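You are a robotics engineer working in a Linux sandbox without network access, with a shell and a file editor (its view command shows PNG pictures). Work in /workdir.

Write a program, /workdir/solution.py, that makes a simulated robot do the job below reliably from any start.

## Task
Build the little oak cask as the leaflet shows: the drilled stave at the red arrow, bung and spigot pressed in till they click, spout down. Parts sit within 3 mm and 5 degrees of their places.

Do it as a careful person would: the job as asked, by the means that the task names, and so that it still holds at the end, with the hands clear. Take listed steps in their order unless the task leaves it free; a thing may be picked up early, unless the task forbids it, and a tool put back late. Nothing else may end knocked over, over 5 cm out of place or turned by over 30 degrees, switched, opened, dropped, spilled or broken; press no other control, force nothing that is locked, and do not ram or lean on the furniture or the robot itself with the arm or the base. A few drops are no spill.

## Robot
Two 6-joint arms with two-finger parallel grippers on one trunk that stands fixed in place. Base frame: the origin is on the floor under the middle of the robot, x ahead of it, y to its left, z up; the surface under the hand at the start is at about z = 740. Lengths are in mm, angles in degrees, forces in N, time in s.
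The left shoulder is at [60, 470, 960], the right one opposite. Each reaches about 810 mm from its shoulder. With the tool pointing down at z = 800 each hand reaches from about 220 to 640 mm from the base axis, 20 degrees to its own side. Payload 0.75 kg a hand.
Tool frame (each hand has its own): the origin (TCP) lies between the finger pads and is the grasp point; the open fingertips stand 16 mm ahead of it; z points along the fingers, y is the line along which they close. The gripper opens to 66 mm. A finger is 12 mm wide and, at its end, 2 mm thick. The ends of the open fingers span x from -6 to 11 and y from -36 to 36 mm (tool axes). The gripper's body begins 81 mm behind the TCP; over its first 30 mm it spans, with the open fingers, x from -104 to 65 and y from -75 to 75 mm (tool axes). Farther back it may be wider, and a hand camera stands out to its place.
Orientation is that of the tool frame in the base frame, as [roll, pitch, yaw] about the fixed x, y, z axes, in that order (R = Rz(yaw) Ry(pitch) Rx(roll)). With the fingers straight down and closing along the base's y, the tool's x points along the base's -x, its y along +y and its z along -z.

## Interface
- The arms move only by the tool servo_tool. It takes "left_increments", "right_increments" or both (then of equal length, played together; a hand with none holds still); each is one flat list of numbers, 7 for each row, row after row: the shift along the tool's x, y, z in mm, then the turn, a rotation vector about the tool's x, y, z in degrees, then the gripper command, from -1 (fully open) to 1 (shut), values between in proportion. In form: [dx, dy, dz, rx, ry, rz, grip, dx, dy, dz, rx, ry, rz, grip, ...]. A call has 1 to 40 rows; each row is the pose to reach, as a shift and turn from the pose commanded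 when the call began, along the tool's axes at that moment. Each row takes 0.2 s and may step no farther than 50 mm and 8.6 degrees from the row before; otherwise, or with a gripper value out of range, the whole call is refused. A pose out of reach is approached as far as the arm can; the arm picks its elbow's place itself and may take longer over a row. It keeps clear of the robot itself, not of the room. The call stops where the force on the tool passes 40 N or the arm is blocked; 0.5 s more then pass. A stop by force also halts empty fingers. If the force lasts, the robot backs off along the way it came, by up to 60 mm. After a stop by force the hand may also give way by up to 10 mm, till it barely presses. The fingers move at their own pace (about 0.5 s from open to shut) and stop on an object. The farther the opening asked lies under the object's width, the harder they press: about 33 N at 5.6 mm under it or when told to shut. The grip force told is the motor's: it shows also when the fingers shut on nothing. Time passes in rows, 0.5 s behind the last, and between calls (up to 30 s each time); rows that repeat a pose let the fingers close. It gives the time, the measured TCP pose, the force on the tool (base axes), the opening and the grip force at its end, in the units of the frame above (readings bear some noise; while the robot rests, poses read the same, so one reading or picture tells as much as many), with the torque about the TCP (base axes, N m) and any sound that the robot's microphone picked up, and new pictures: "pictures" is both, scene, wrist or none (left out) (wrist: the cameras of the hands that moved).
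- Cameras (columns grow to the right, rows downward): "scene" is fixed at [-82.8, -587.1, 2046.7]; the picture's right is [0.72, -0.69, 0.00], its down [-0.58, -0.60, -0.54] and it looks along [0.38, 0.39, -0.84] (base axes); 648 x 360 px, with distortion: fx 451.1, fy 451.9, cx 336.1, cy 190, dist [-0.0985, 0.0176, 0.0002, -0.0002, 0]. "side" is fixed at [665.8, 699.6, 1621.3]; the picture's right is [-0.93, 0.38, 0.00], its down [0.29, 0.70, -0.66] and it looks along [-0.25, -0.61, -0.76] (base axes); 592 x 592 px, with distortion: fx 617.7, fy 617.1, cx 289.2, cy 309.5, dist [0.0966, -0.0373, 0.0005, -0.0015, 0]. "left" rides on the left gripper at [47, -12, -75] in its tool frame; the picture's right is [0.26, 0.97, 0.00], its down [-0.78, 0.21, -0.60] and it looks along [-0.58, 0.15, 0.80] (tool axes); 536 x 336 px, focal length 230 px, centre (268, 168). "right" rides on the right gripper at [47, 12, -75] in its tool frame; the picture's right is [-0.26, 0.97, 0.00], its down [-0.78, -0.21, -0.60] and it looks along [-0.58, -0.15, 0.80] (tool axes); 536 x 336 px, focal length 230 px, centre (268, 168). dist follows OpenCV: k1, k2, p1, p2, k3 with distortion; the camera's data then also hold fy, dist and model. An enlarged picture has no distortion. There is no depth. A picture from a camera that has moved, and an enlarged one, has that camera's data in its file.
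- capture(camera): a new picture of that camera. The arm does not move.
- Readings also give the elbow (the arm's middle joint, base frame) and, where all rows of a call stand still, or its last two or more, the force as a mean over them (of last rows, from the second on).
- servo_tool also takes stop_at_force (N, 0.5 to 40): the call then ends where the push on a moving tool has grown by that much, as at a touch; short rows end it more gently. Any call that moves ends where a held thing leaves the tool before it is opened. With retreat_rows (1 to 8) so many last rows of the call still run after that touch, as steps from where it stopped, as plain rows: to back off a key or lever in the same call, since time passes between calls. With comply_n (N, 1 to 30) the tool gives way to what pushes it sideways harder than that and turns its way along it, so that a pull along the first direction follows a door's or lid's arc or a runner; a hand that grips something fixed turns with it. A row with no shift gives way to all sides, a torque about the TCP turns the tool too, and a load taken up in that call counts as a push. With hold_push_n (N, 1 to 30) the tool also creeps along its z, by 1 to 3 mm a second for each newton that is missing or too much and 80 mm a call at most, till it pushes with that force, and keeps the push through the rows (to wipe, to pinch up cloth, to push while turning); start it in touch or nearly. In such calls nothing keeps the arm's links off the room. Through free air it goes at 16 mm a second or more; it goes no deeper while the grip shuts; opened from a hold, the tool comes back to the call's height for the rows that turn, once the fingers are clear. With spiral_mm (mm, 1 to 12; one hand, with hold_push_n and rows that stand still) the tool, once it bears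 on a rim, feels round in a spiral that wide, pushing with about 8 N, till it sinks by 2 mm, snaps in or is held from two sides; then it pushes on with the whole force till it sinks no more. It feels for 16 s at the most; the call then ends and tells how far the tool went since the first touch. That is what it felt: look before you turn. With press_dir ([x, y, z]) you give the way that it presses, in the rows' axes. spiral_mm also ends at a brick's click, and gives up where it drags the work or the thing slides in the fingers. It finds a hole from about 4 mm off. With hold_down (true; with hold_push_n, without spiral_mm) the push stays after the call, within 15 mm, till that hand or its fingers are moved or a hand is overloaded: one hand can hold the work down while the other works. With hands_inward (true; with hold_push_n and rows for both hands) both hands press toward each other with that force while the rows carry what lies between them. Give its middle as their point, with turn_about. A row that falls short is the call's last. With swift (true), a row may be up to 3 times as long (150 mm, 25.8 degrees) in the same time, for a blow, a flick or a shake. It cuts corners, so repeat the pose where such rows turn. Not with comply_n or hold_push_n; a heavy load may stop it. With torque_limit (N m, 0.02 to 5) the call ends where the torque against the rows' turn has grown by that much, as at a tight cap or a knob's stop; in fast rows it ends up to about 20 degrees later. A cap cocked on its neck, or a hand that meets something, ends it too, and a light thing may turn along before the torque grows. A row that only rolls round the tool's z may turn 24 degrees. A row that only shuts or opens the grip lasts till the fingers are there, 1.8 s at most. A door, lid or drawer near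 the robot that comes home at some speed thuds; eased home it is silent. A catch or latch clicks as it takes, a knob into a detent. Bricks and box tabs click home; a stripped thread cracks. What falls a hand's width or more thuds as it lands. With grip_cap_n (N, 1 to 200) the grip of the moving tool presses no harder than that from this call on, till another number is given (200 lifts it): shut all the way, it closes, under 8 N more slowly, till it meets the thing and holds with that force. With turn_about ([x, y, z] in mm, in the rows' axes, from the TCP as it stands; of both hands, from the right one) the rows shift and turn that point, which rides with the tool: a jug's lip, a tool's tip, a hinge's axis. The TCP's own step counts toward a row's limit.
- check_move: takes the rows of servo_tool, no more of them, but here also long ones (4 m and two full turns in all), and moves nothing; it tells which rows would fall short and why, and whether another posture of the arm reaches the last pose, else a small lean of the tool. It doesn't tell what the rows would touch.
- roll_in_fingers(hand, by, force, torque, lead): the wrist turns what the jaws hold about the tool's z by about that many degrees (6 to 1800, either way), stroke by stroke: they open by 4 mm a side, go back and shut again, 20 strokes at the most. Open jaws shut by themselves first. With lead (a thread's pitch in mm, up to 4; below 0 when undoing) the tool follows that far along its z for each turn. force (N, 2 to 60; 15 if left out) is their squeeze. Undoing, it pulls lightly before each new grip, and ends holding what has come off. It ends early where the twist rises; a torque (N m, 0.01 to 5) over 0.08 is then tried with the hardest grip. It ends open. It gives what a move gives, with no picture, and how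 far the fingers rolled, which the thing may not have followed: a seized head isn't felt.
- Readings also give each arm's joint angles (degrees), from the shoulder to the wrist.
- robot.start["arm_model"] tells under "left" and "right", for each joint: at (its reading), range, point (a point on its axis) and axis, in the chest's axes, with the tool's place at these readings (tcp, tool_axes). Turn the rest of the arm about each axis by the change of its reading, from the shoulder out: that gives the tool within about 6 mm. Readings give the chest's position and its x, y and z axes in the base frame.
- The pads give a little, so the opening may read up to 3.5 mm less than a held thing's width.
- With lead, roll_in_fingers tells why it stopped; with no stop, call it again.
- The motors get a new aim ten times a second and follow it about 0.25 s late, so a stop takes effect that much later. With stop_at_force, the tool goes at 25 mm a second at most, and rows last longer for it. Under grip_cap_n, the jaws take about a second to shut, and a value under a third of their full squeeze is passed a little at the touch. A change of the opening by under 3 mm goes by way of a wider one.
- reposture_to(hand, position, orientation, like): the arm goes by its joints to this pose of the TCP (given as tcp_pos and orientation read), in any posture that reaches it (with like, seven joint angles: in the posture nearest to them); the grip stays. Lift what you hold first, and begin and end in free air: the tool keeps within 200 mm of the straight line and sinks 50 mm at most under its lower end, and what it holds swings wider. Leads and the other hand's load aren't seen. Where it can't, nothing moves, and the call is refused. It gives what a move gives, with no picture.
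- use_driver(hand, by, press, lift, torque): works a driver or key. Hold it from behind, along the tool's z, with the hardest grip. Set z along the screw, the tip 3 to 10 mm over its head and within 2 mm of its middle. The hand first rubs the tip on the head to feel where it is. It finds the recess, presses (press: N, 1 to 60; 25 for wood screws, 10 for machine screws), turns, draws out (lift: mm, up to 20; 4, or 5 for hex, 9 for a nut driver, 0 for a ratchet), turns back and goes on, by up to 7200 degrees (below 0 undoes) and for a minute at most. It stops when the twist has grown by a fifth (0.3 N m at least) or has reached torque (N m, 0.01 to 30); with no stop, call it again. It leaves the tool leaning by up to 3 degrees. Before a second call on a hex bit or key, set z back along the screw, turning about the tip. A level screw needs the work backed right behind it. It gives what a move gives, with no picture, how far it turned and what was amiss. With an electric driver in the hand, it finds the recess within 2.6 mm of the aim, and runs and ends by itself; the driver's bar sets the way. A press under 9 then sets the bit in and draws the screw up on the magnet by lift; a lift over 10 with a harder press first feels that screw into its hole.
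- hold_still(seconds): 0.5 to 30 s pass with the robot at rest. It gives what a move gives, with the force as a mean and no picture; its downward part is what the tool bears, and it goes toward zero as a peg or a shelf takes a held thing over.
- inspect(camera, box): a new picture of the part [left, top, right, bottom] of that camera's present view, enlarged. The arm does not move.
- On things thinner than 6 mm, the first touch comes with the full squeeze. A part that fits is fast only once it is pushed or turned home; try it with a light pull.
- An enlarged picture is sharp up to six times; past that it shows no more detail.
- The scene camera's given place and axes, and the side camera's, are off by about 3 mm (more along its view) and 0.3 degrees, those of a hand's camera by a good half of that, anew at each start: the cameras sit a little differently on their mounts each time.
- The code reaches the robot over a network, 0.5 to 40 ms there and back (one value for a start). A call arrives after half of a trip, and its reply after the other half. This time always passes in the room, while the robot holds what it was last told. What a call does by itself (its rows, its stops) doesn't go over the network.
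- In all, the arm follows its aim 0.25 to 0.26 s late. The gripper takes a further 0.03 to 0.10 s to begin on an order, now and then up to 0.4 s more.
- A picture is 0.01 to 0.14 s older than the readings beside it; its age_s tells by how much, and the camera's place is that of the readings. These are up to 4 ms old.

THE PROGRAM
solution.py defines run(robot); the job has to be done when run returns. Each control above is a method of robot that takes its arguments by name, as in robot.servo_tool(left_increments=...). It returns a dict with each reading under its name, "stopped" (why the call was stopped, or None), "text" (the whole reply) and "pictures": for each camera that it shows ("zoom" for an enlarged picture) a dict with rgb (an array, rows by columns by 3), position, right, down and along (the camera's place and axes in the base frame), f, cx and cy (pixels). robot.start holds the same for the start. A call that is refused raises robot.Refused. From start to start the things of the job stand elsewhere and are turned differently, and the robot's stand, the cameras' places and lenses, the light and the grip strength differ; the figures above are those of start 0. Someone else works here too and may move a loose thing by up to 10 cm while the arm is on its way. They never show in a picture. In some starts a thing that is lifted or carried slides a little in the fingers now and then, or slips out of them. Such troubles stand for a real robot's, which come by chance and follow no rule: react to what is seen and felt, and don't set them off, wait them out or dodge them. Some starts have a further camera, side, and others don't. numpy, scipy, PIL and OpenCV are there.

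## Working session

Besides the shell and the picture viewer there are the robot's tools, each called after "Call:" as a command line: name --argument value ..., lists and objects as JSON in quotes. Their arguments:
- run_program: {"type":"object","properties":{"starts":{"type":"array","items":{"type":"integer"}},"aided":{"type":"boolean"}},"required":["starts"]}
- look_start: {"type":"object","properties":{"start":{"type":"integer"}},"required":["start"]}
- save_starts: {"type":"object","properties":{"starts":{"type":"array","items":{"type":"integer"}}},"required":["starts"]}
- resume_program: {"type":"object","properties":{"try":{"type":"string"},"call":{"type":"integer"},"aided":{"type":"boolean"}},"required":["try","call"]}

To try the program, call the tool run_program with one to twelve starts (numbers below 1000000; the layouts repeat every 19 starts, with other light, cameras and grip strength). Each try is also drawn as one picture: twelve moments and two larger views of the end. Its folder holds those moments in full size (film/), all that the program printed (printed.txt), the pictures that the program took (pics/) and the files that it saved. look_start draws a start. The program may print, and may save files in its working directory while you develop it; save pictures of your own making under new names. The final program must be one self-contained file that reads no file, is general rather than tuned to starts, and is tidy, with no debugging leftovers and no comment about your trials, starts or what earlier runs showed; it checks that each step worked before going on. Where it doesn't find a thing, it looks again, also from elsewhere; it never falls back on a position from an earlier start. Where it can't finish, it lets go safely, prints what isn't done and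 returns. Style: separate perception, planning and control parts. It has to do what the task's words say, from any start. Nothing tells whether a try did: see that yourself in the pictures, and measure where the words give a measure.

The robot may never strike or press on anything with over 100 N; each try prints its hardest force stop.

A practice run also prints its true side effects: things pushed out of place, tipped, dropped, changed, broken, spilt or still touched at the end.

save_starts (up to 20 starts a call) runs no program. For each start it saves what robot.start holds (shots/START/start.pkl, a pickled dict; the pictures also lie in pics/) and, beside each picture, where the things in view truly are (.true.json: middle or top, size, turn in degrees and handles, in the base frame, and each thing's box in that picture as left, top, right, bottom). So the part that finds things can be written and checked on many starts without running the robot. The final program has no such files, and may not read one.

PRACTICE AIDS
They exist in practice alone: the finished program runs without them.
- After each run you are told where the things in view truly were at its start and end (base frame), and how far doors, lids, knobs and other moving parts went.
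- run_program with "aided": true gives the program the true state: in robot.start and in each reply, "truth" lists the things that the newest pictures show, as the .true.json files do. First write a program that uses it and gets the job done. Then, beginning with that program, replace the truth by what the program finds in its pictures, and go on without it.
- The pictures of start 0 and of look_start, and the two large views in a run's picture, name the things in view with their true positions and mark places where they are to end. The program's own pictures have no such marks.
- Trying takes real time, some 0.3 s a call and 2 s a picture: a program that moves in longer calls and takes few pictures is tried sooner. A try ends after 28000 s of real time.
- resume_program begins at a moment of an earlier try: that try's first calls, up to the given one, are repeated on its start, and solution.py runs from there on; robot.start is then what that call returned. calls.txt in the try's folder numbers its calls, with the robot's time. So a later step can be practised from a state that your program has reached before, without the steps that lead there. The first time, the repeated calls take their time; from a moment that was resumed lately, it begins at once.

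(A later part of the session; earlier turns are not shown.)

```bash
cd /workdir; for n in 50 25 36 39 51; do echo == $n; grep -E "PRINT|shove|pass_on|lay_down|dislodge|recover|heard|== CK|NOT HOME|forget" runs/024_start$n/log.txt | cut -c1-150 | awk '{$2="";$3="";print}' ; done
```

```text
== 50
64   == CK stick S(0) seated 0
75   == CK stick S(0) seated 0
99   == CK stick S(0) seated 0
103   == CK tap stave S(180) seated 1
120   == CK tap stave S(180) seated 1
143   == CK tap stave S(180) seated 1
146   == CK stave S(0) seated 2
157   == CK stave S(0) seated 2
157   pass_on stave@[-72. 297. 78.] G(right,w31,o66,c3.7,f636,p[ -4. -1. 142.],y[ 0.3 -0.95 0. ],z[ 0.83 0.26 -0.5 ]) .
170   == CK stave S(0) seated 2
193   == CK stave S(0) seated 2
197   == CK stave S(36) seated 3
210   == CK stave S(36) seated 3
238   == CK stave S(36) seated 3
241   == CK stave S(-36) seated 4
252   == CK stave S(-36) seated 4
252   pass_on stave@[ 33. 191. 73.] G(right,w12,o66,c0.5,f278,p[-1. 0. 86.],y[1. 0. 0.],z[ 0. 0.97 -0.26]) .
265   == CK stave S(-36) seated 4
284   == CK stave S(-36) seated 4
288   == CK stave S(72) seated 5
297   PRINT Setback: the stave isn't where it was.
297   recover stave@[-88. 155. 40.]
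297   forget stave@[-88. 155. 40.]
311   == CK stave S(72) seated 5
350   PRINT Setback: the stave isn't where it was.
350   recover stave@[-193. -237. 180.]
373   lay_down stave@[-195. -233. 179.] .
377   forget stave@[ -30. -369. -23.]
392   == CK stave S(72) seated 5
407   == CK stave S(72) seated 5
407   pass_on stave@[ -5. 384. 13.] G(right,w15,o66,c2.6,f213,p[ 0. 0. 58.],y[-1. 0. -0.],z[0. 0.71 0.71]) .
419   == CK stave S(72) seated 5
419   pass_on stave@[-130. 35. 109.] G(left,w12,o66,c0.6,f329,p[ -1. 0. 110.],y[-1. 0. 0.],z[ 0. -1. 0.]) .
431   == CK stave S(72) seated 5
449   == CK stave S(72) seated 5
452   == CK stave S(-72) seated 6
464   == CK stave S(-72) seated 6
464   pass_on stave@[ -18. -376. -4.] G(left,w9,o66,c2.3,f404,p[ -2. 0. 135.],y[-1. -0. 0.],z[ 0. -0.71 -0.71]) .
476   == CK stave S(-72) seated 6
476   pass_on stave@[-116. -132. 107.] G(right,w15,o66,c0.3,f137,p[ 0. 0. 30.],y[-1. -0. -0.],z[ 0. 0.97 -0.26]) .
494   == CK stave S(-72) seated 6
515   == CK stave S(-72) seated 6
519   == CK stave S(108) seated 7
531   == CK stave S(108) seated 7
531   pass_on stave@[-10. 358. -7.] G(right,w12,o66,c2.7,f282,p[-1. 0. 86.],y[1. 0. 0.],z[0. 0.97 0.26]) .
544   == CK stave S(108) seated 7
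544   pass_on stave@[ -67. -188. 104.] G(left,w9,o66,c0.7,f405,p[ -2. 0. 135.],y[-1. -0. 0.],z[ 0. -0.5 -0.87]) .
557   == CK stave S(108) seated 7
577   == CK stave S(108) seated 7
581   == CK stave S(-108) seated 8
593   == CK stave S(-108) seated 8
593   pass_on stave@[152. 281. -9.] G(right,w9,o66,c3.0,f547,p[ -2. 0. 142.],y[1. 0. 0.],z[ 0. 0.71 -0.71]) .
606   == CK stave S(-108) seated 8
623   == CK stave S(-108) seated 8
627   == CK stave S(144) seated 9
638   == CK stave S(144) seated 9
638   pass_on stave@[157. 338. -12.] G(right,w9,o66,c1.7,f535,p[ -2. 0. 142.],y[1. 0. 0.],z[ 0. -0.71 -0.71]) .
640   TEXT heard: thud, thud
640   PRINT Setback: the stave has slipped out.
640   recover stave@[-13. 29. 321.]
640   forget stave@[-13. 29. 321.]
641   TEXT heard: thud
655   == CK stave S(144) seated 9
661   shove stave@[127. -86. -37.] T(right,p[ 5. -28. 124.],s[-5. 70. -1.],z[ 0.81 -0.17 -0.56])
677   == CK stave S(144) seated 9
693   PRINT Setback: the stave wasn't gripped as planned.
693   recover stave@[179. 184. -34.]
693   forget stave@[179. 184. -34.]
708   == CK stave S(144) seated 9
726   == CK stave S(144) seated 9
726   pass_on stave@[151. -96. -3.] G(left,w15,o66,c4.3,f213,p[ 0. 0. 58.],y[-1. 0. -0.],z[0. 0.71 0.71]) .
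739   == CK stave S(144) seated 9
739   pass_on stave@[-125. -143. 125.] G(right,w9,o66,c1.7,f535,p[ -2. 0. 142.],y[1. 0. 0.],z[ 0. -0.71 -0.71]) .
752   == CK stave S(144) seated 9
772   == CK stave S(144) seated 9
775   == CK stave S(-144) seated 10
778   shove stave@[207. 174. -45.] T(left,p[ 8. 0. -34.],s[-0. 27. 77.],z[ 0.74 -0.67 0.08])
791   == CK stave S(-144) seated 10
794   shove stave@[205. 174. -45.] T(left,p[ 9. 3. -24.],s[-2. 21. 50.],z[ 0.7 -0.71 -0.01])
808   == CK stave S(-144) seated 10
811   PRINT Setback: the stave can be neither gripped nor pushed.
811   == CK stave S(-144) seated 10
817   shove stave@[207. 175. -44.] T(left,p[ 7. -6. -33.],s[-0. 22. 50.],z[ 0.71 -0.69 -0.11])
832   == CK stave S(-144) seated 10
837   shove stave@[217. 184. -46.] T(left,p[ 8. -18. -19.],s[-7. 54. 58.],z[ 0.79 -0.5 0.35])
851   == CK stave S(-144) seated 10
858   shove stave@[224. 190. -47.] T(left,p[ 8. -24. -14.],s[-4. 47. 36.],z[ 0.73 -0.47 0.49])
872   == CK stave S(-144) seated 10
878   shove stave@[229. 193. -46.] T(left,p[ 8. -24. -24.],s[-6. 63. 56.],z[ 0.81 -0.49 0.32])
892   == CK stave S(-144) seated 10
907   == CK stave S(-144) seated 10
907   pass_on stave@[239. 192. -20.] G(right,w12,o66,c3.8,f258,p[-1. 0. 86.],y[1. 0. 0.],z[ 0. -0.97 -0.26]) .
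912   PRINT Setback: the stave isn't where it was.
912   recover stave@[-118. -48. 132.]
913   == CK stave S(-144) seated 10
913   pass_on stave@[-120. -48. 133.] G(right,w12,o66,c4.0,f259,p[-1. 0. 86.],y[-1. -0. 0.],z[ 0. -0.97 -0.26]) .
918   PRINT Setback: the stave isn't where it was.
918   recover stave@[-120. -47. 133.]
919   == CK stave S(-144) seated 10
919   pass_on stave@[-120. -47. 133.] G(right,w12,o66,c4.3,f256,p[-1. 0. 86.],y[1. 0. 0.],z[ 0. -1. 0.]) .
924   PRINT Setback: the stave isn't where it was.
924   recover stave@[-126. -159. 176.]
924   lay_down stave@[-126. -159. 176.] .
928   forget stave@[-18. 477. -32.]
942   == CK stave S(-144) seated 10
956   == CK stave S(-144) seated 10
956   pass_on stave@[-24. 470. -12.] G(right,w15,o66,c4.9,f141,p[ 0. 0. 30.],y[1. 0. 0.],z[0. 0.87 0.5 ]) .
968   == CK stave S(-144) seated 10
968   pass_on stave@[ -49. -194. 135.] G(left,w9,o66,c2.6,f546,p[ -2. 0. 142.],y[-1. -0. -0.],z[ 0. 0.5 -0.87]) .
982   == CK stave S(-144) seated 10
1000   == CK stave S(-144) seated 10
1013   == CK iron hoop S(0) seated 11
1025   == CK iron hoop S(0) seated 11
1027   PRINT Setback: the iron hoop has slipped out.
1027   recover iron hoop@[ 71. -239. 117.]
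1027   forget iron hoop@[ 71. -239. 117.]
1042   == CK iron hoop S(0) seated 11
1057   == CK iron hoop S(0) seated 11
1079   == CK iron hoop S(0) seated 11
1083   == CK steel hoop S(0) seated 12
== 25
66   == CK stick S(0) seated 0
77   == CK stick S(0) seated 0
96   == CK stick S(0) seated 0
100   == CK tap stave S(180) seated 1
118   == CK tap stave S(180) seated 1
135   == CK tap stave S(180) seated 1
139   == CK stave S(0) seated 2
150   == CK stave S(0) seated 2
174   == CK stave S(0) seated 2
177   == CK stave S(36) seated 3
188   == CK stave S(36) seated 3
188   pass_on stave@[ 33. 136. 68.] G(right,w15,o66,c2.4,f141,p[ 0. 0. 30.],y[1. 0. 0.],z[0. 0.87 0.5 ]) .
200   == CK stave S(36) seated 3
200   pass_on stave@[-129. 59. 102.] G(left,w12,o66,c0.4,f264,p[-1. 0. 86.],y[1. 0. 0.],z[ 0. -0.5 -0.87]) .
213   == CK stave S(36) seated 3
239   == CK stave S(36) seated 3
243   == CK stave S(-36) seated 4
271   == CK stave S(-36) seated 4
271   pass_on stave@[ 63. 194. 32.] G(right,w12,o66,c0.7,f275,p[-1. 0. 86.],y[-1. -0. -0.],z[ 0. 0.71 -0.71]) .
284   == CK stave S(-36) seated 4
303   == CK stave S(-36) seated 4
307   == CK stave S(72) seated 5
318   == CK stave S(72) seated 5
318   pass_on stave@[-59. 146. 14.] G(right,w15,o66,c2.5,f138,p[ 0. 0. 30.],y[1. 0. 0.],z[ 0. 1. -0.]) .
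331   == CK stave S(72) seated 5
331   pass_on stave@[-50. -85. 108.] G(left,w12,o66,c0.5,f258,p[-1. 0. 86.],y[1. 0. 0.],z[ 0. -0.97 -0.26]) .
344   == CK stave S(72) seated 5
351   PRINT Setback: the stave is the other way round.
351   == CK stave S(72) seated 5
351   pass_on stave@[ 16. 62. 115.] G(right,w9,o66,c2.7,f410,p[ -2. 0. 135.],y[1. 0. 0.],z[ 0. 0.26 -0.97]) .
356   PRINT Setback: the stave isn't where it was.
356   recover stave@[-118. -195. 135.]
357   == CK stave S(72) seated 5
357   pass_on stave@[-119. -195. 136.] G(right,w9,o66,c2.7,f413,p[ -2. 0. 135.],y[1. 0. 0.],z[ 0. 0.71 -0.71]) .
362   PRINT Setback: the stave isn't where it was.
362   recover stave@[-108. -188. 122.]
363   == CK stave S(72) seated 5
363   pass_on stave@[-110. -188. 123.] G(right,w9,o66,c2.8,f414,p[ -2. 0. 135.],y[-1. -0. -0.],z[ 0. 0.71 -0.71]) .
376   PRINT Setback: the stave wasn't gripped as planned.
376   recover stave@[-108. -189. 133.]
376   lay_down stave@[-108. -189. 133.] .
382   forget stave@[-125. 406. -10.]
395   == CK stave S(72) seated 5
409   == CK stave S(72) seated 5
409   pass_on stave@[ 76. 256. 7.] G(right,w36,o66,c2.9,f178,p[ 7. 0. 28.],y[0. 1. 0.],z[-0.71 0. 0.71]) .
421   == CK stave S(72) seated 5
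421   pass_on stave@[-138. -44. 158.] G(left,w9,o66,c0.7,f400,p[ -2. 0. 135.],y[-1. -0. 0.],z[ 0. -0.97 -0.26]) .
433   == CK stave S(72) seated 5
440   PRINT Setback: the stave is the other way round.
440   == CK stave S(72) seated 5
440   pass_on stave@[ 20. 66. 117.] G(right,w34,o66,c3.1,f315,p[ 5. 0. 86.],y[ 0. -1. -0.],z[-1. 0. -0.]) .
456   PRINT Setback: the stave isn't where it was.
456   recover stave@[ -70. -237. 100.]
460   == CK stave S(72) seated 5
460   pass_on stave@[ -69. -243. 102.] G(right,w15,o66,c2.6,f192,p[ 0. 0. 58.],y[1. 0. 0.],z[ 0. -0.97 0.26]) .
467   PRINT Setback: a pose is out of the right arm's reach.
467   == CK stave S(72) seated 5
467   pass_on stave@[-103. -214. 151.] G(right,w34,o66,c4.0,f314,p[ 5. 0. 86.],y[0. 1. 0.],z[-1. 0. -0.]) .
505   == CK stave S(72) seated 5
505   lay_down stave@[-146. -268. 244.] .
509   == CK stave S(72) seated 5
521   PRINT Setback: the stave isn't where it was.
521   recover stave@[-113. -455. -43.]
521   forget stave@[-113. -455. -43.]
535   == CK stave S(72) seated 5
553   == CK stave S(72) seated 5
553   pass_on stave@[ 26. 404. -3.] G(right,w15,o66,c2.8,f122,p[ 0. 0. 30.],y[-1. 0. 0.],z[ 0. -0.5 0.87]) .
565   == CK stave S(72) seated 5
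565   pass_on stave@[ -37. -175. 150.] G(left,w9,o66,c0.7,f403,p[ -2. 0. 135.],y[1. 0. 0.],z[ 0. -0.71 -0.71]) .
578   == CK stave S(72) seated 5
598   == CK stave S(72) seated 5
602   == CK stave S(-72) seated 6
613   == CK stave S(-72) seated 6
613   pass_on stave@[-123. 398. -3.] G(right,w15,o66,c0.4,f137,p[ 0. 0. 30.],y[-1. -0. -0.],z[ 0. 0.97 -0.26]) .
626   == CK stave S(-72) seated 6
645   == CK stave S(-72) seated 6
649   == CK stave S(108) seated 7
660   == CK stave S(108) seated 7
660   pass_on stave@[-123. -456. -10.] G(left,w9,o66,c0.6,f406,p[ -2. 0. 135.],y[1. 0. 0.],z[ 0. -0.26 -0.97]) .
673   == CK stave S(108) seated 7
696   == CK stave S(108) seated 7
700   == CK stave S(-108) seated 8
711   == CK stave S(-108) seated 8
711   pass_on stave@[193. 367. -17.] G(right,w34,o66,c3.2,f360,p[ -0. 0. 108.],y[0. 1. 0.],z[0.87 0. 0.5 ]) .
724   == CK stave S(-108) seated 8
724   pass_on stave@[ -36. -125. 112.] G(left,w9,o66,c0.7,f412,p[ -2. 0. 135.],y[1. 0. 0.],z[ 0. 0.5 -0.87]) .
737   == CK stave S(-108) seated 8
745   PRINT Setback: the stave has slid in the fingers.
745   == CK stave S(-108) seated 8
753   PRINT Setback: the stave has slid in the fingers.
753   == CK stave S(-108) seated 8
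760   PRINT Setback: the stave has slid in the fingers.
760   == CK stave S(-108) seated 8
760   pass_on stave@[-18. -62. 94.] G(right,w15,o66,c3.5,f129,p[ 0. 0. 30.],y[-1. -0. 0.],z[ 0. -0.97 -0.26]) .
773   == CK stave S(-108) seated 8
773   pass_on stave@[-113. -187. 132.] G(left,w9,o66,c1.0,f412,p[ -2. 0. 135.],y[1. 0. 0.],z[ 0. 0.5 -0.87]) .
789   == CK stave S(-108) seated 8
810   == CK stave S(-108) seated 8
814   == CK stave S(144) seated 9
825   == CK stave S(144) seated 9
825   pass_on stave@[214. 430. -21.] G(right,w9,o66,c2.8,f535,p[ -2. 0. 142.],y[1. 0. 0.],z[ 0. -0.71 -0.71]) .
838   == CK stave S(144) seated 9
866   == CK stave S(144) seated 9
870   == CK stave S(-144) seated 10
881   == CK stave S(-144) seated 10
881   pass_on stave@[131. 238. -16.] G(right,w12,o66,c3.0,f257,p[-1. 0. 86.],y[-1. 0. 0.],z[ 0. -1. 0.]) .
895   == CK stave S(-144) seated 10
895   pass_on stave@[-105. -76. 91.] G(left,w9,o66,c0.9,f544,p[ -2. 0. 142.],y[-1. -0. -0.],z[ 0. 0.26 -0.97]) .
908   == CK stave S(-144) seated 10
928   == CK stave S(-144) seated 10
943   == CK iron hoop S(0) seated 11
954   == CK iron hoop S(0) seated 11
969   == CK iron hoop S(0) seated 11
973   == CK steel hoop S(0) seated 12
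985   == CK steel hoop S(0) seated 12
1003   == CK steel hoop S(0) seated 12
1007   == CK brass hoop S(0) seated 13
1018   == CK brass hoop S(0) seated 13
1050   == CK brass hoop S(0) seated 13
== 36
66   == CK stick S(0) seated 0
85   == CK stick S(0) seated 0
114   == CK stick S(0) seated 0
118   == CK tap stave S(180) seated 1
138   == CK tap stave S(180) seated 1
176   == CK tap stave S(180) seated 1
180   == CK stave S(0) seated 2
192   == CK stave S(0) seated 2
192   pass_on stave@[-70. 135. 73.] G(right,w33,o66,c0.9,f434,p[ -2. 0. 137.],y[ 0. -1. 0.],z[ 0.71 0. -0.71]) .
204   == CK stave S(0) seated 2
216   PRINT Setback: the stave has slid in the fingers.
216   == CK stave S(0) seated 2
216   pass_on stave@[ 35. -23. 83.] G(left,w15,o66,c2.6,f144,p[ 0. 0. 30.],y[1. 0. 0.],z[0. 0.26 0.97]) .
217   TEXT heard: thud
217   PRINT Setback: the stave has slipped out.
217   recover stave@[-136. -89. 121.]
217   forget stave@[-136. -89. 121.]
233   == CK stave S(0) seated 2
247   == CK stave S(0) seated 2
247   pass_on stave@[-71. 299. 74.] G(right,w12,o66,c0.7,f278,p[-1. 0. 86.],y[1. 0. 0.],z[ 0. 0.97 -0.26]) .
259   == CK stave S(0) seated 2
277   == CK stave S(0) seated 2
281   == CK stave S(36) seated 3
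293   == CK stave S(36) seated 3
293   pass_on stave@[-90. 247. 18.] G(right,w36,o66,c2.6,f157,p[ 2. 0. 29.],y[-0. -1. 0.],z[0.97 0. 0.26]) .
306   == CK stave S(36) seated 3
306   pass_on stave@[-146. 19. 162.] G(left,w12,o66,c0.4,f264,p[-1. 0. 86.],y[1. 0. 0.],z[ 0. -0.5 -0.87]) .
320   == CK stave S(36) seated 3
320   pass_on stave@[-94. 58. 141.] G(right,w15,o66,c2.4,f140,p[ 0. 0. 30.],y[1. 0. 0.],z[0. 0.97 0.26]) .
334   == CK stave S(36) seated 3
334   pass_on stave@[-123. -156. 206.] G(left,w12,o66,c0.4,f264,p[-1. 0. 86.],y[1. 0. 0.],z[ 0. -0.5 -0.87]) .
351   == CK stave S(36) seated 3
372   == CK stave S(36) seated 3
376   == CK stave S(-36) seated 4
403   == CK stave S(-36) seated 4
403   pass_on stave@[ 60. 171. 6.] G(right,w12,o66,c0.4,f273,p[-1. 0. 86.],y[-1. -0. -0.],z[ 0. 0.5 -0.87]) .
415   == CK stave S(-36) seated 4
447   == CK stave S(-36) seated 4
451   == CK stave S(72) seated 5
462   == CK stave S(72) seated 5
462   pass_on stave@[ 65. 264. 8.] G(right,w15,o66,c2.5,f118,p[ 0. 0. 30.],y[1. 0. 0.],z[0. 0. 1.]) .
475   == CK stave S(72) seated 5
475   pass_on stave@[-120. 129. 137.] G(left,w12,o66,c0.5,f258,p[-1. 0. 86.],y[1. 0. 0.],z[ 0. -0.97 -0.26]) .
488   == CK stave S(72) seated 5
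512   == CK stave S(72) seated 5
516   == CK stave S(-72) seated 6
528   == CK stave S(-72) seated 6
528   pass_on stave@[ 73. 341. 2.] G(right,w12,o66,c0.5,f279,p[-1. 0. 86.],y[-1. -0. -0.],z[ 0. 0.97 -0.26]) .
541   == CK stave S(-72) seated 6
558   == CK stave S(-72) seated 6
561   == CK stave S(108) seated 7
572   == CK stave S(108) seated 7
572   pass_on stave@[-120. 375. 4.] G(right,w9,o66,c1.3,f535,p[ -2. 0. 142.],y[1. 0. 0.],z[ 0. -0.71 -0.71]) .
586   == CK stave S(108) seated 7
614   == CK stave S(108) seated 7
617   == CK stave S(-108) seated 8
635   == CK stave S(-108) seated 8
635   pass_on stave@[-154. -53. -19.] G(right,w9,o66,c0.9,f546,p[ -2. 0. 142.],y[-1. -0. -0.],z[ 0. 0.5 -0.87]) .
649   == CK stave S(-108) seated 8
668   == CK stave S(-108) seated 8
672   == CK stave S(144) seated 9
685   == CK stave S(144) seated 9
685   pass_on stave@[164. 373. -15.] G(right,w9,o66,c1.7,f537,p[ -2. 0. 142.],y[1. 0. 0.],z[ 0. -0.5 -0.87]) .
698   == CK stave S(144) seated 9
716   == CK stave S(144) seated 9
720   == CK stave S(-144) seated 10
735   == CK stave S(-144) seated 10
735   pass_on stave@[-110. 256. -4.] G(right,w12,o66,c3.7,f259,p[-1. 0. 86.],y[-1. -0. 0.],z[ 0. -0.97 -0.26]) .
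749   == CK stave S(-144) seated 10
749   pass_on stave@[-133. -97. 193.] G(left,w9,o66,c1.7,f546,p[ -2. 0. 142.],y[-1. -0. -0.],z[ 0. 0.5 -0.87]) .
761   == CK stave S(-144) seated 10
782   == CK stave S(-144) seated 10
796   == CK iron hoop S(0) seated 11
808   == CK iron hoop S(0) seated 11
824   == CK iron hoop S(0) seated 11
828   miss fit iron hoop 4 views 51/0.61/145 [2.26 1.19 0.76] NOT HOME
832   == CK steel hoop S(0) seated 12
843   == CK steel hoop S(0) seated 12
866   == CK steel hoop S(0) seated 12
870   miss fit steel hoop 4 views 36/0.52/140 [2.7 1.69 0.86] NOT HOME
874   == CK brass hoop S(0) seated 13
885   == CK brass hoop S(0) seated 13
902   == CK brass hoop S(0) seated 13
905   == CK lid S(0) seated 14
914   PRINT Setback: the lid isn't where it was.
914   recover lid@[ 24. -159. -24.]
914   forget lid@[ 24. -159. -24.]
928   == CK lid S(0) seated 14
943   == CK lid S(0) seated 14
963   == CK lid S(0) seated 14
967   == CK bung S(0) seated 15
980   == CK bung S(0) seated 15
998   TEXT heard: snap
1002   == CK bung S(0) seated 15
1011   == CK spigot S(180) seated 16
1026   == CK spigot S(180) seated 16
1041   TEXT heard: snap
1045   == CK spigot S(180) seated 16
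== 39
65   == CK stick S(0) seated 0
76   == CK stick S(0) seated 0
83   PRINT Setback: the stick has slid in the fingers.
83   == CK stick S(0) seated 0
106   == CK stick S(0) seated 0
110   == CK tap stave S(180) seated 1
127   == CK tap stave S(180) seated 1
147   == CK tap stave S(180) seated 1
150   == CK stave S(0) seated 2
163   == CK stave S(0) seated 2
163   pass_on stave@[ 33. 243. 69.] G(right,w31,o66,c4.8,f636,p[ -4. -1. 142.],y[ 0.3 -0.95 0. ],z[ 0.83 0.26 -0.5 ]) .
177   == CK stave S(0) seated 2
207   == CK stave S(0) seated 2
210   == CK stave S(36) seated 3
221   == CK stave S(36) seated 3
221   pass_on stave@[-24. 194. 3.] G(right,w15,o66,c2.5,f122,p[ 0. 0. 30.],y[-1. 0. 0.],z[ 0. -0.5 0.87]) .
233   == CK stave S(36) seated 3
233   pass_on stave@[-122. 135. 117.] G(left,w12,o66,c0.5,f262,p[-1. 0. 86.],y[1. 0. 0.],z[ 0. -0.71 -0.71]) .
246   == CK stave S(36) seated 3
284   == CK stave S(36) seated 3
288   == CK stave S(-36) seated 4
315   == CK stave S(-36) seated 4
315   pass_on stave@[ 8. 438. 3.] G(right,w15,o66,c0.6,f137,p[ 0. 0. 30.],y[-1. -0. -0.],z[ 0. 0.97 -0.26]) .
327   == CK stave S(-36) seated 4
343   == CK stave S(-36) seated 4
346   == CK stave S(72) seated 5
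357   == CK stave S(72) seated 5
357   pass_on stave@[ 40. 422. -12.] G(right,w12,o66,c2.3,f351,p[ -1. 0. 110.],y[-1. -0. -0.],z[ 0. 0.97 -0.26]) .
369   == CK stave S(72) seated 5
369   pass_on stave@[-95. 82. 123.] G(left,w15,o66,c0.3,f128,p[ 0. 0. 30.],y[1. 0. 0.],z[ 0. -0.97 -0.26]) .
382   == CK stave S(72) seated 5
405   == CK stave S(72) seated 5
409   == CK stave S(-72) seated 6
419   == CK stave S(-72) seated 6
419   pass_on stave@[-96. 506. -12.] G(right,w12,o66,c0.4,f281,p[-1. 0. 86.],y[-1. -0. -0.],z[ 0. 1. -0.]) .
432   == CK stave S(-72) seated 6
453   == CK stave S(-72) seated 6
457   == CK stave S(108) seated 7
469   == CK stave S(108) seated 7
469   pass_on stave@[-21. 214. -9.] G(right,w15,o66,c3.3,f203,p[ 0. 0. 58.],y[-1. -0. -0.],z[ 0. 0.87 -0.5 ]) .
482   == CK stave S(108) seated 7
482   pass_on stave@[-125. -13. 111.] G(left,w9,o66,c1.3,f535,p[ -2. 0. 142.],y[1. 0. 0.],z[ 0. -0.71 -0.71]) .
494   == CK stave S(108) seated 7
511   == CK stave S(108) seated 7
515   == CK stave S(-108) seated 8
530   == CK stave S(-108) seated 8
530   pass_on stave@[167. 299. -4.] G(right,w34,o66,c3.8,f290,p[-1. 0. 86.],y[0. 1. 0.],z[1. 0. 0.]) .
543   == CK stave S(-108) seated 8
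543   pass_on stave@[ -87. -109. 92.] G(left,w9,o66,c1.5,f547,p[ -2. 0. 142.],y[1. 0. 0.],z[ 0. 0.71 -0.71]) .
556   == CK stave S(-108) seated 8
580   == CK stave S(-108) seated 8
584   == CK stave S(144) seated 9
587   shove stave@[109. 207. -29.] T(left,p[ -1. -27. 136.],s[ 6. 68. -38.],z[ 0.75 -0.66 -0.01])
607   PRINT Setback: the stave isn't where it was.
607   recover stave@[ 77. 184. -28.]
607   forget stave@[ 77. 184. -28.]
622   forget stave@[ 96. 269. -30.]
622   == CK stave S(144) seated 9
636   == CK stave S(144) seated 9
636   pass_on stave@[161. 212. -13.] G(right,w15,o66,c6.0,f118,p[ 0. 0. 30.],y[1. 0. 0.],z[0. 0. 1.]) .
637   PRINT Setback: the stave has slipped out.
637   recover stave@[ -4. 150. 226.]
637   forget stave@[ -4. 150. 226.]
652   == CK stave S(144) seated 9
666   == CK stave S(144) seated 9
666   pass_on stave@[ 67. 225. 0.] G(right,w34,o66,c6.3,f315,p[ 5. 0. 86.],y[ 0. -1. -0.],z[-1. 0. -0.]) .
678   == CK stave S(144) seated 9
678   pass_on stave@[-129. -52. 157.] G(left,w15,o66,c4.5,f119,p[ 0. 0. 30.],y[-1. 0. 0.],z[0. 0. 1.]) .
690   == CK stave S(144) seated 9
690   pass_on stave@[-144. -53. 98.] G(right,w9,o66,c2.1,f535,p[ -2. 0. 142.],y[1. 0. 0.],z[ 0. -0.71 -0.71]) .
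703   == CK stave S(144) seated 9
727   == CK stave S(144) seated 9
731   == CK stave S(-144) seated 10
734   PRINT Setback: the stave can be neither gripped nor pushed.
734   == CK stave S(-144) seated 10
757   PRINT Setback: the stave has slipped out.
757   recover stave@[ 15. 103. 10.]
757   forget stave@[ 15. 103. 10.]
772   == CK stave S(-144) seated 10
796   == CK stave S(-144) seated 10
796   pass_on stave@[-232. 182. 183.] G(right,w15,o66,c3.9,f212,p[ 0. 0. 58.],y[1. 0. 0.],z[0. 0.71 0.71]) .
808   == CK stave S(-144) seated 10
808   pass_on stave@[-102. -170. 113.] G(left,w9,o66,c2.2,f546,p[ -2. 0. 142.],y[-1. -0. -0.],z[ 0. 0.5 -0.87]) .
821   == CK stave S(-144) seated 10
840   == CK stave S(-144) seated 10
853   == CK iron hoop S(0) seated 11
865   == CK iron hoop S(0) seated 11
894   TEXT heard: thud
895   == CK iron hoop S(0) seated 11
899   == CK steel hoop S(0) seated 12
910   == CK steel hoop S(0) seated 12
929   == CK steel hoop S(0) seated 12
933   == CK brass hoop S(0) seated 13
944   == CK brass hoop S(0) seated 13
963   == CK brass hoop S(0) seated 13
967   == CK lid S(0) seated 14
979   == CK lid S(0) seated 14
1000   == CK lid S(0) seated 14
1004   == CK bung S(0) seated 15
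1015   == CK bung S(0) seated 15
1033   TEXT heard: snap
1037   == CK bung S(0) seated 15
== 51
65   == CK stick S(0) seated 0
77   == CK stick S(0) seated 0
98   == CK stick S(0) seated 0
102   == CK tap stave S(180) seated 1
167   PRINT Setback: no tap stave is to be seen.
167   == CK tap stave S(180) seated 1
196   == CK tap stave S(180) seated 1
218   == CK tap stave S(180) seated 1
222   == CK stave S(0) seated 2
233   == CK stave S(0) seated 2
233   pass_on stave@[-71. 300. 69.] G(right,w15,o66,c0.3,f202,p[ 0. 0. 58.],y[1. 0. 0.],z[ 0. 0.87 -0.5 ]) .
245   == CK stave S(0) seated 2
267   == CK stave S(0) seated 2
271   == CK stave S(36) seated 3
299   == CK stave S(36) seated 3
299   pass_on stave@[ 36. 244. 69.] G(right,w15,o66,c2.5,f140,p[ 0. 0. 30.],y[1. 0. 0.],z[0. 0.97 0.26]) .
311   == CK stave S(36) seated 3
311   pass_on stave@[-129. 209. 97.] G(left,w12,o66,c0.5,f262,p[-1. 0. 86.],y[1. 0. 0.],z[ 0. -0.71 -0.71]) .
324   == CK stave S(36) seated 3
350   == CK stave S(36) seated 3
353   == CK stave S(-36) seated 4
366   PRINT Setback: the stave wasn't gripped as planned.
366   recover stave@[163. 197. -28.]
366   forget stave@[163. 197. -28.]
380   == CK stave S(-36) seated 4
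395   == CK stave S(-36) seated 4
395   pass_on stave@[ 96. 270. -22.] G(right,w15,o66,c0.7,f205,p[ 0. 0. 58.],y[-1. -0. -0.],z[ 0. 0.97 -0.26]) .
399   PRINT Setback: the stave isn't where it was.
399   recover stave@[-123. -81. 85.]
400   == CK stave S(-36) seated 4
400   pass_on stave@[-121. -81. 85.] G(right,w12,o66,c0.7,f280,p[-1. 0. 86.],y[1. 0. 0.],z[ 0. 1. -0.]) .
405   PRINT Setback: the stave isn't where it was.
405   recover stave@[-122. -82. 97.]
406   == CK stave S(-36) seated 4
406   pass_on stave@[-122. -82. 97.] G(right,w12,o66,c0.8,f280,p[-1. 0. 86.],y[1. 0. 0.],z[ 0. 1. -0.]) .
411   PRINT Setback: the stave isn't where it was.
411   recover stave@[-120. -82. 89.]
411   lay_down stave@[-120. -82. 89.] .
415   forget stave@[ 31. 490. -36.]
429   == CK stave S(-36) seated 4
445   == CK stave S(-36) seated 4
445   pass_on stave@[155. 196. 3.] G(right,w12,o66,c0.6,f347,p[ -1. 0. 110.],y[-1. -0. -0.],z[ 0. 0.71 -0.71]) .
469   PRINT Setback: the stave isn't where it was.
469   recover stave@[-169. 280. 179.]
491   lay_down stave@[-165. 276. 191.] .
495   forget stave@[-126. 499. -35.]
509   == CK stave S(-36) seated 4
518   PRINT Setback: the stave isn't where it was.
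518   recover stave@[-210. 622. 78.]
518   forget stave@[-210. 622. 78.]
535   == CK stave S(-36) seated 4
563   PRINT Setback: the stave isn't where it was.
563   recover stave@[123. 573. 18.]
563   forget stave@[123. 573. 18.]
578   == CK stave S(-36) seated 4
592   == CK stave S(-36) seated 4
592   pass_on stave@[-56. 448. 1.] G(right,w9,o66,c0.8,f412,p[ -2. 0. 135.],y[1. 0. 0.],z[ 0. 0.5 -0.87]) .
604   == CK stave S(-36) seated 4
648   == CK stave S(-36) seated 4
652   == CK stave S(72) seated 5
663   == CK stave S(72) seated 5
663   pass_on stave@[-78. 417. -8.] G(right,w9,o66,c2.1,f399,p[ -2. 0. 135.],y[1. 0. 0.],z[ 0. -0.97 -0.26]) .
664   PRINT Setback: the stave has slipped out.
664   recover stave@[-15. 321. 58.]
664   forget stave@[-15. 321. 58.]
680   == CK stave S(72) seated 5
696   == CK stave S(72) seated 5
696   pass_on stave@[-118. 201. -10.] G(left,w15,o66,c0.5,f196,p[ 0. 0. 58.],y[1. 0. 0.],z[ 0. -0.97 -0.26]) .
708   == CK stave S(72) seated 5
729   == CK stave S(72) seated 5
733   == CK stave S(-72) seated 6
744   == CK stave S(-72) seated 6
744   pass_on stave@[-66. 421. -9.] G(right,w12,o66,c0.5,f352,p[ -1. 0. 110.],y[1. 0. 0.],z[ 0. 1. -0.]) .
756   == CK stave S(-72) seated 6
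772   == CK stave S(-72) seated 6
776   == CK stave S(108) seated 7
804   == CK stave S(108) seated 7
804   pass_on stave@[207. 369. -0.] G(right,w9,o66,c0.7,f405,p[ -2. 0. 135.],y[-1. -0. 0.],z[ 0. -0.5 -0.87]) .
816   == CK stave S(108) seated 7
836   == CK stave S(108) seated 7
840   == CK stave S(-108) seated 8
852   == CK stave S(-108) seated 8
852   pass_on stave@[ 24. 492. -19.] G(right,w9,o66,c0.6,f411,p[ -2. 0. 135.],y[-1. -0. -0.],z[ 0. 0.26 -0.97]) .
867   == CK stave S(-108) seated 8
897   == CK stave S(-108) seated 8
901   == CK stave S(144) seated 9
914   == CK stave S(144) seated 9
914   pass_on stave@[-20. 213. -10.] G(right,w9,o66,c0.9,f539,p[ -2. 0. 142.],y[1. 0. 0.],z[ 0. -0.26 -0.97]) .
915   PRINT Setback: the stave has slipped out.
915   recover stave@[-69. 222. 25.]
915   forget stave@[-69. 222. 25.]
931   == CK stave S(144) seated 9
946   == CK stave S(144) seated 9
946   pass_on stave@[-60. 217. 9.] G(right,w9,o66,c1.1,f539,p[ -2. 0. 142.],y[1. 0. 0.],z[ 0. -0.26 -0.97]) .
959   == CK stave S(144) seated 9
976   == CK stave S(144) seated 9
980   == CK stave S(-144) seated 10
997   == CK stave S(-144) seated 10
997   pass_on stave@[ 73. 206. 1.] G(right,w9,o66,c1.7,f407,p[ -2. 0. 135.],y[-1. -0. 0.],z[ 0. -0.26 -0.97]) .
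1023   PRINT Setback: the stave isn't where it was.
1023   recover stave@[-148. 262. 225.]
1048   lay_down stave@[-145. 265. 216.] .
1052   forget stave@[-43. 484. -32.]
1066   == CK stave S(-144) seated 10
```

```bash
cd /workdir; cat src/j_skills.py
```

```text
# ======================================================================================
# Control: taking a part up, passing it on, seating it, pressing on it and laying it down.
# ======================================================================================

IN_A_NEW_GRIP = doubt([2.5, 1.2, 2.5], 4.5)
AFTER_A_CARRY = doubt([1.2, 0.4, 1.2], [1, 2, 1])
AFTER_A_TOUCH = doubt([0.3, 0.15, 0.3], [0.3, 0.6, 0.3])
SEATING_FORCES, KEEPING_FORCE, MOST_FORCE = (5, 9, 13), 1.0, 28
MOST_PECKS = 24


class Hands:
    def __init__(self, eyes):
        self.eyes, self.mover, self.world = eyes, eyes.mover, eyes.world

    def grip_on(self, thing):
        """The grip by which a part is held now."""
        hand = thing.holder
        return Grip(inv(thing.pose) @ self.world.tool(hand), self.world.opening[hand] + 1.5, hand=hand)

    def _close_on(self, thing, grip):
        """Come to a grip from a stand-off, looking on the way, and shut the fingers."""
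        hand, world, mover = grip.hand, self.world, self.mover

        def tool_at(distance):
            tool = thing.pose @ grip.pose
            return pose(distance * (-tool[:3, 2] if grip.way_out is None else grip.way_out)) @ tool

        if not thing.holder:
            mover.make_room(hand, tool_at(STAND_OFF), tool_at(0))
        mover.go_to(hand, tool_at(STAND_OFF), FULL_OPENING)
        planned = tool_at(0)
        world.loosen(thing, doubt(1.5, 1.5))
        if thing not in self.eyes.look(hand, [thing], sure=AS_EXPECTED)[1]:
            raise Lost(thing) if thing.holder else Setback(f"the {thing.name} isn't to be seen")
        if not thing.holder and np.any(np.array(gap(planned, tool_at(0))) > (5, 6)):
            raise Setback(f"the {thing.name} has shifted")
        mover.slide(hand, tool_at(22), opening=grip.opening)
        self.eyes.look(hand, [thing])
        if gap(tool_at(22), world.tool(hand))[0] > 2.5:
            mover.land(hand, tool_at(40), tool_at(22))
        mover.slide(hand, tool_at(0), pace=8, in_touch=True)
        width = mover.grip(hand, SHUT)
        if not min(grip.width - 5, 5) < width < max(grip.width + 5, 42 * (grip.family < 0)):
            self._let_go_of(grip, tool_at(STAND_OFF))
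            raise Lost(thing, "wasn't gripped as planned")

    def _let_go_of(self, grip, stand_off):
        self.mover.ease(grip.hand)
        self.mover.grip(grip.hand, max(grip.opening, self.world.opening[grip.hand] + 6))
        self.mover.back_off(grip.hand, (stand_off - self.world.tool(grip.hand))[:3, 3])

    def take(self, thing, grip):
        hand, world = grip.hand, self.world
        self._close_on(thing, grip)
        start = world.tool(hand)
        askew = np.abs(grip.pose[:3, 1]).max() < 0.999 and grip.family < 0
        world.put(thing, thing.pose, IN_A_NEW_GRIP + askew * doubt(2, 8), hand)
        self.mover.back_off(hand, 30 * Z)
        if (world.tool(hand) - start)[2, 3] < 20 and self.mover.force(hand) < 14:
            self.mover.back_off(hand, 32 * Z)
        if (world.tool(hand) - start)[2, 3] < 16:
            self.mover.slide(hand, start, pace=6, in_touch=True)
            world.put(thing, thing.pose, doubt(3, 3))
            self._let_go_of(grip, pose(STAND_OFF * grip.way_out) @ start)
            raise Lost(thing, "doesn't come up")
        if not self.eyes.find_in_hand(thing):
            raise Lost(thing)

    def pass_on(self, thing, taker, meeting):
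        """Give a part from the hand that holds it to the other."""
        giver, world, mover = thing.holder, self.world, self.mover
        tool = meeting @ inv(thing.pose) @ world.tool(giver)
        mover.make_room(giver, tool)
        mover.go_to(giver, tool)
        world.loosen(thing, AFTER_A_CARRY)
        if thing not in self.eyes.look(giver, [thing], sure=AS_EXPECTED)[1] and not self.eyes.find_in_hand(thing):
            raise Lost(thing)
        self._close_on(thing, replace(taker, opening=min(taker.width + 18, FULL_OPENING)))
        world.put(thing, thing.pose, IN_A_NEW_GRIP, taker.hand)
        mover.grip(giver, world.opening[giver] + 16)
        mover.back_off(giver, -STAND_OFF * world.tool(giver)[:3, 2])
        if thing in self.eyes.look(giver, [thing], sure=CLEARLY)[1]:
            self.eyes.look(taker.hand, [thing])
        elif not self.eyes.find_in_hand(thing):
            raise Lost(thing)

    def lay_down(self, thing, tool):
        """Lower a held part till the tool has this pose, and let it go."""
        hand, world, mover = thing.holder, self.world, self.mover
        mover.make_room(hand, tool)
        mover.go_to(hand, pose(50 * Z) @ tool)
        mover.slide(hand, tool, pace=6, in_touch=True)
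        mover.grip(hand, world.opening[hand] + 14)
        world.put(thing, thing.pose, doubt(4, 6))
        mover.back_off(hand, STAND_OFF * unit(Z / 2 - tool[:3, 2]))

    def _come_to_touch(self, thing, touch, short):
        """Bring shut fingertips so far short of a touch, looking on the way. Returns the tool's pose at the touch."""
        hand, mover, way = touch.hand, self.mover, thing.pose[:3, :3] @ touch.way

        def tool_at(distance, back=0.0):
            return pose(-distance * way) @ thing.pose @ touch.pose @ pose(-back * Z)

        mover.make_room(hand, tool_at(14, STAND_OFF), tool_at(0))
        mover.go_to(hand, tool_at(14, STAND_OFF), FULL_OPENING)
        self.eyes.look(hand, [thing])
        mover.grip(hand, SHUT)
        mover.slide(hand, tool_at(14))
        self.eyes.look(hand)
        mover.land(hand, tool_at(14), tool_at(short))
        return tool_at(0)

    def press(self, thing, touch, forces):
        """Press on a part harder and harder, unless the work gives way. Returns whether it has clicked."""
        hand, world, mover = touch.hand, self.world, self.mover
        tool, clicks = self._come_to_touch(thing, touch, 3), mover.clicks
        point, (way, shift) = apply(thing.pose, touch.point), [touch.way, touch.shift] @ thing.pose[:3, :3].T
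        mover.lean(hand, tool, point, forces[0] * way)
        for force in forces:
            has_given_way = (world.tool(hand) - pose(shift) @ tool)[:3, 3] @ way > 8
            if (mover.clicks > clicks or has_given_way or mover.force(hand) > MOST_FORCE
                    or not mover.lean(hand, pose(shift) @ tool, point, force * way)):
                break
        mover.ease(hand)
        mover.back_off(hand, -14 * way)
        mover.back_off(hand, -STAND_OFF * world.tool(hand)[:3, 2])
        world.put(thing, pose(0.7 * shift) @ thing.pose, doubt(2, 2))
        return mover.clicks > clicks

    def shove(self, thing, touch):
        """Set the fingertips down beside a lying part and push it along, as far as it goes lightly."""
        hand, world, mover = touch.hand, self.world, self.mover
        tool, shift = self._come_to_touch(thing, touch, 0), thing.pose[:3, :3] @ touch.shift
        try:
            for goal in pose(np.outer([0.35, 0.7, 1], shift)) @ tool:
                mover.slide(hand, goal, pace=5, in_touch=True)
                if gap(goal, world.tool(hand))[0] > 9:
                    break
        finally:
            gone = (world.tool(hand) - tool)[:3, 3] * [1, 1, 0]
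            world.put(thing, shoved(thing, apply(thing.pose, touch.point), gone), doubt([8, 8, 3], [4, 4, 9]))
            mover.back_off(hand, 0.6 * STAND_OFF * unit(Z - 0.5 * tool[:3, 2]) - 5 * unit(shift))


class Insertion:
    """Brings a held part into its seat: by sight up to the mouth, and from there by touch."""

    def __init__(self, eyes, thing, seat, placing):
        self.eyes, self.mover, self.world, self.random = eyes, eyes.mover, eyes.world, eyes.planner.random
        self.thing, self.seat, self.placing, self.hand = thing, seat, placing, thing.holder
        self.hosts = [seat.host] if seat.on else []
        self.studies, self.clicks_before = iter(()), self.mover.clicks

    def run(self):
        """Returns whether the part went in and has been let go."""
        seat = self.seat
        self.line_up()
        if self.enter():
            if seat.has_play or (self.press_home() if seat.clicking else self.ease_home()):
                self.let_go()
                return True
            self.mover.ease(self.hand)
            self.mover.back_off(self.hand, -(seat.engage + 6 - self.height()) * seat.inward)
        self.mover.slide(self.hand, self.tool_at(seat.engage + 20, 1))
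        return False

    @property
    def has_clicked(self):
        return bool(self.seat.clicking) and self.mover.clicks > self.clicks_before

    def tool_at(self, height, aside=0.0):
        return self.seat.at(height, aside) @ self.placing.spin @ inv(self.thing.pose) @ self.world.tool(self.hand)

    @property
    def tip(self):
        return apply(self.thing.pose, self.seat.tip)

    @property
    def spots(self):
        return np.vstack([spots_on(self.thing, self.tip), spots_on(self.thing, most=6)])

    @property
    def tip_doubt(self):
        return self.world.doubt_between(self.thing, self.seat.tip, self.seat.host)

    def second_looks(self, avoid):
        """Studies of the part where it is when the first of them is asked for."""
        yield from self.eyes.studies(self.thing, OTHER[self.hand], self.spots, self.hosts, avoid, may_have_moved=False)

    def watch(self):
        """Measure the part; if no camera finds it, allow that it has slid; if doubt is left, look from elsewhere."""
        thing, seat = self.thing, self.seat
        seen = self.eyes.watch(thing, seat, self.spots, self.hosts)
        if not seen:
            self.world.loosen(thing, AFTER_A_CARRY)
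            seen = self.eyes.watch(thing, seat, self.spots, self.hosts)
        is_sure = seen and self.tip_doubt < 1.2 + 0.8 * seat.has_play
        return is_sure or bool(first_finds(self.studies, 1)) or seen

    def height(self):
        """How far the part is short of its seat; a wide part, at its hindmost side."""
        short, _, slant = self.seat.miss(self.thing.pose)
        return short + self.seat.has_play * 50 * np.sin(np.radians(slant))

    def watch_after_touch(self):
        """Returns whether the part's place is known again."""
        self.world.jog(self.hand)
        self.world.loosen(self.thing, AFTER_A_TOUCH)
        return self.watch() and self.tip_doubt < 3

    def line_up(self):
        """Hold the part before its seat, and measure it there with the other hand's camera."""
        thing, seat, hand, world = self.thing, self.seat, self.hand, self.world
        start, end = self.tool_at(seat.engage + 20, 1), self.tool_at(self.placing.short)
        later = (self.tool_at(seat.engage + 13), end, pose(STAND_OFF * self.placing.way_out) @ end)
        self.mover.make_room(hand, start, *later)
        self.mover.go_to(hand, start)
        world.loosen(thing, AFTER_A_CARRY)
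        avoid = [body.grown(ARM_MARGIN / 2) for tool in later
                 for body in arm_bodies(hand, *world.reach(hand, world.posture(hand, tool)), self.placing.opening)]
        at_mouth = apply(seat.at(seat.engage + 4) @ self.placing.spin @ inv(thing.pose), spots_on(thing, self.tip, 25, 8))
        views = first_finds(self.eyes.studies(thing, OTHER[hand], np.vstack([self.spots, at_mouth]), self.hosts, avoid), 2)
        self.studies = self.second_looks(avoid)
        if not views and not self.watch():
            raise Lost(thing)
        if self.eyes.check_ends(thing, views):
            raise Setback(f"the {thing.name} is the other way round")
        if np.any(np.array(gap(start, self.tool_at(seat.engage + 20, 1))) > (9, 6)):
            raise Setback(f"the {thing.name} has slid in the fingers")

    def stray(self, attempt):
        """Where to aim beside the hole: against the way that a blocked tip skids, and more at random each time."""
        inward = self.seat.inward
        skid = self.mover.give(self.hand, self.tip, -inward) @ self.mover.slopes(self.hand, self.tip)
        skid = (skid - inward * (skid @ inward)) / abs(skid @ inward)
        dither = np.cross(inward, self.random.normal(size=3)) * min(0.12 * attempt, 1.1)
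        return 0 * X if self.seat.has_play and attempt < 6 else dither - skid / max(norm(skid), 0.7)

    def hover(self, stray):
        """Come to rest just before the mouth, near enough to its line."""
        engage = self.seat.engage
        for _ in range(4):
            self.mover.land(self.hand, self.tool_at(engage + 13, 0.15), pose(stray) @ self.tool_at(engage + 3.5))
            if not self.watch():
                self.mover.slide(self.hand, self.tool_at(engage + 20, 1))
                raise Lost(self.thing)
            if self.seat.miss(pose(-stray) @ self.thing.pose)[1] < 2:
                return

    def enter(self):
        """Peck at the hole till the part is in; one that has play must be centred as well. Returns whether it is."""
        seat, hand, mover = self.seat, self.hand, self.mover
        bottom = self.placing.short or -1.5
        depth = bottom if seat.has_play else max(seat.engage - 6, bottom)
        inside, blocked = seat.engage - min(3, (seat.engage - depth) / 3), 0
        for attempt in range(MOST_PECKS):
            stray = self.stray(attempt)
            self.hover(stray)
            mover.slide(hand, pose(stray) @ self.tool_at(depth), pace=3, in_touch=True)
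            reached = seat.miss(self.thing.pose)[0]
            if reached < seat.engage - 1:
                if not seat.has_play:
                    mover.lean(hand, self.tool_at(depth), self.tip, 3 * seat.inward)
                is_in = self.has_clicked or (self.watch_after_touch() and self.height() < inside)
                if is_in and (not seat.has_play or seat.miss(self.thing.pose)[1] < 1.3 + attempt / 5):
                    return True
            mover.slide(hand, self.tool_at(seat.engage + 6), pace=6, in_touch=True)
            self.world.loosen(self.thing, AFTER_A_TOUCH)
            blocked += reached > seat.engage + 2
            if blocked > 4:
                break
            if attempt % 4 == 3:
                next(self.studies, None)
        return False

    def is_in_line(self):
        """Whether the tip is where the hole would keep it."""
        short, aside, _ = self.seat.miss(self.thing.pose)
        return -4 < short < self.seat.engage - 2 and aside < 4

    def lean(self, force):
        """Push the part toward the place where it is let go. Returns whether more force may be tried."""
        has_run = self.mover.lean(self.hand, self.tool_at(self.placing.short), self.tip, force * self.seat.inward)
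        if not self.has_clicked:
            self.watch_after_touch()
        return has_run and (self.has_clicked or self.is_in_line()) and self.mover.force(self.hand) < MOST_FORCE

    def ease_home(self):
        """Lean on a loose part only while it sinks. Returns whether it would drop home if it were let go."""
        for force in (0, *SEATING_FORCES[:2])[not self.placing.short:]:
            before = self.height()
            if before < self.placing.short + 1.5 or not self.lean(force) or (force and self.height() > before - 0.7):
                break
        return self.height() < 4 or self.is_in_line()

    def press_home(self):
        """Lean harder and harder till the part clicks, and once more. Returns whether it would stay if let go."""
        for force in self.seat.clicking:
            is_last = self.has_clicked
            if not self.lean(force) or is_last:
                break
        return self.has_clicked or (self.is_in_line() and self.height() < self.seat.engage / 2)

    def let_go(self):
        """Open the hand and draw it back. A part that has clicked is pressed a little till it is free."""
        hand, seat, world, mover = self.hand, self.seat, self.world, self.mover
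        if self.has_clicked:
            mover.lean(hand, world.tool(hand), self.tip, KEEPING_FORCE * seat.inward)
        elif not seat.has_play:
            mover.ease(hand)
        mover.grip(hand, self.placing.opening)
        world.put(self.thing, seat.at(0) @ self.placing.spin, doubt(2, 2))
        seat.thing = self.thing
        mover.back_off(hand, STAND_OFF * self.placing.way_out)
        seat.has_clicked = self.has_clicked
```

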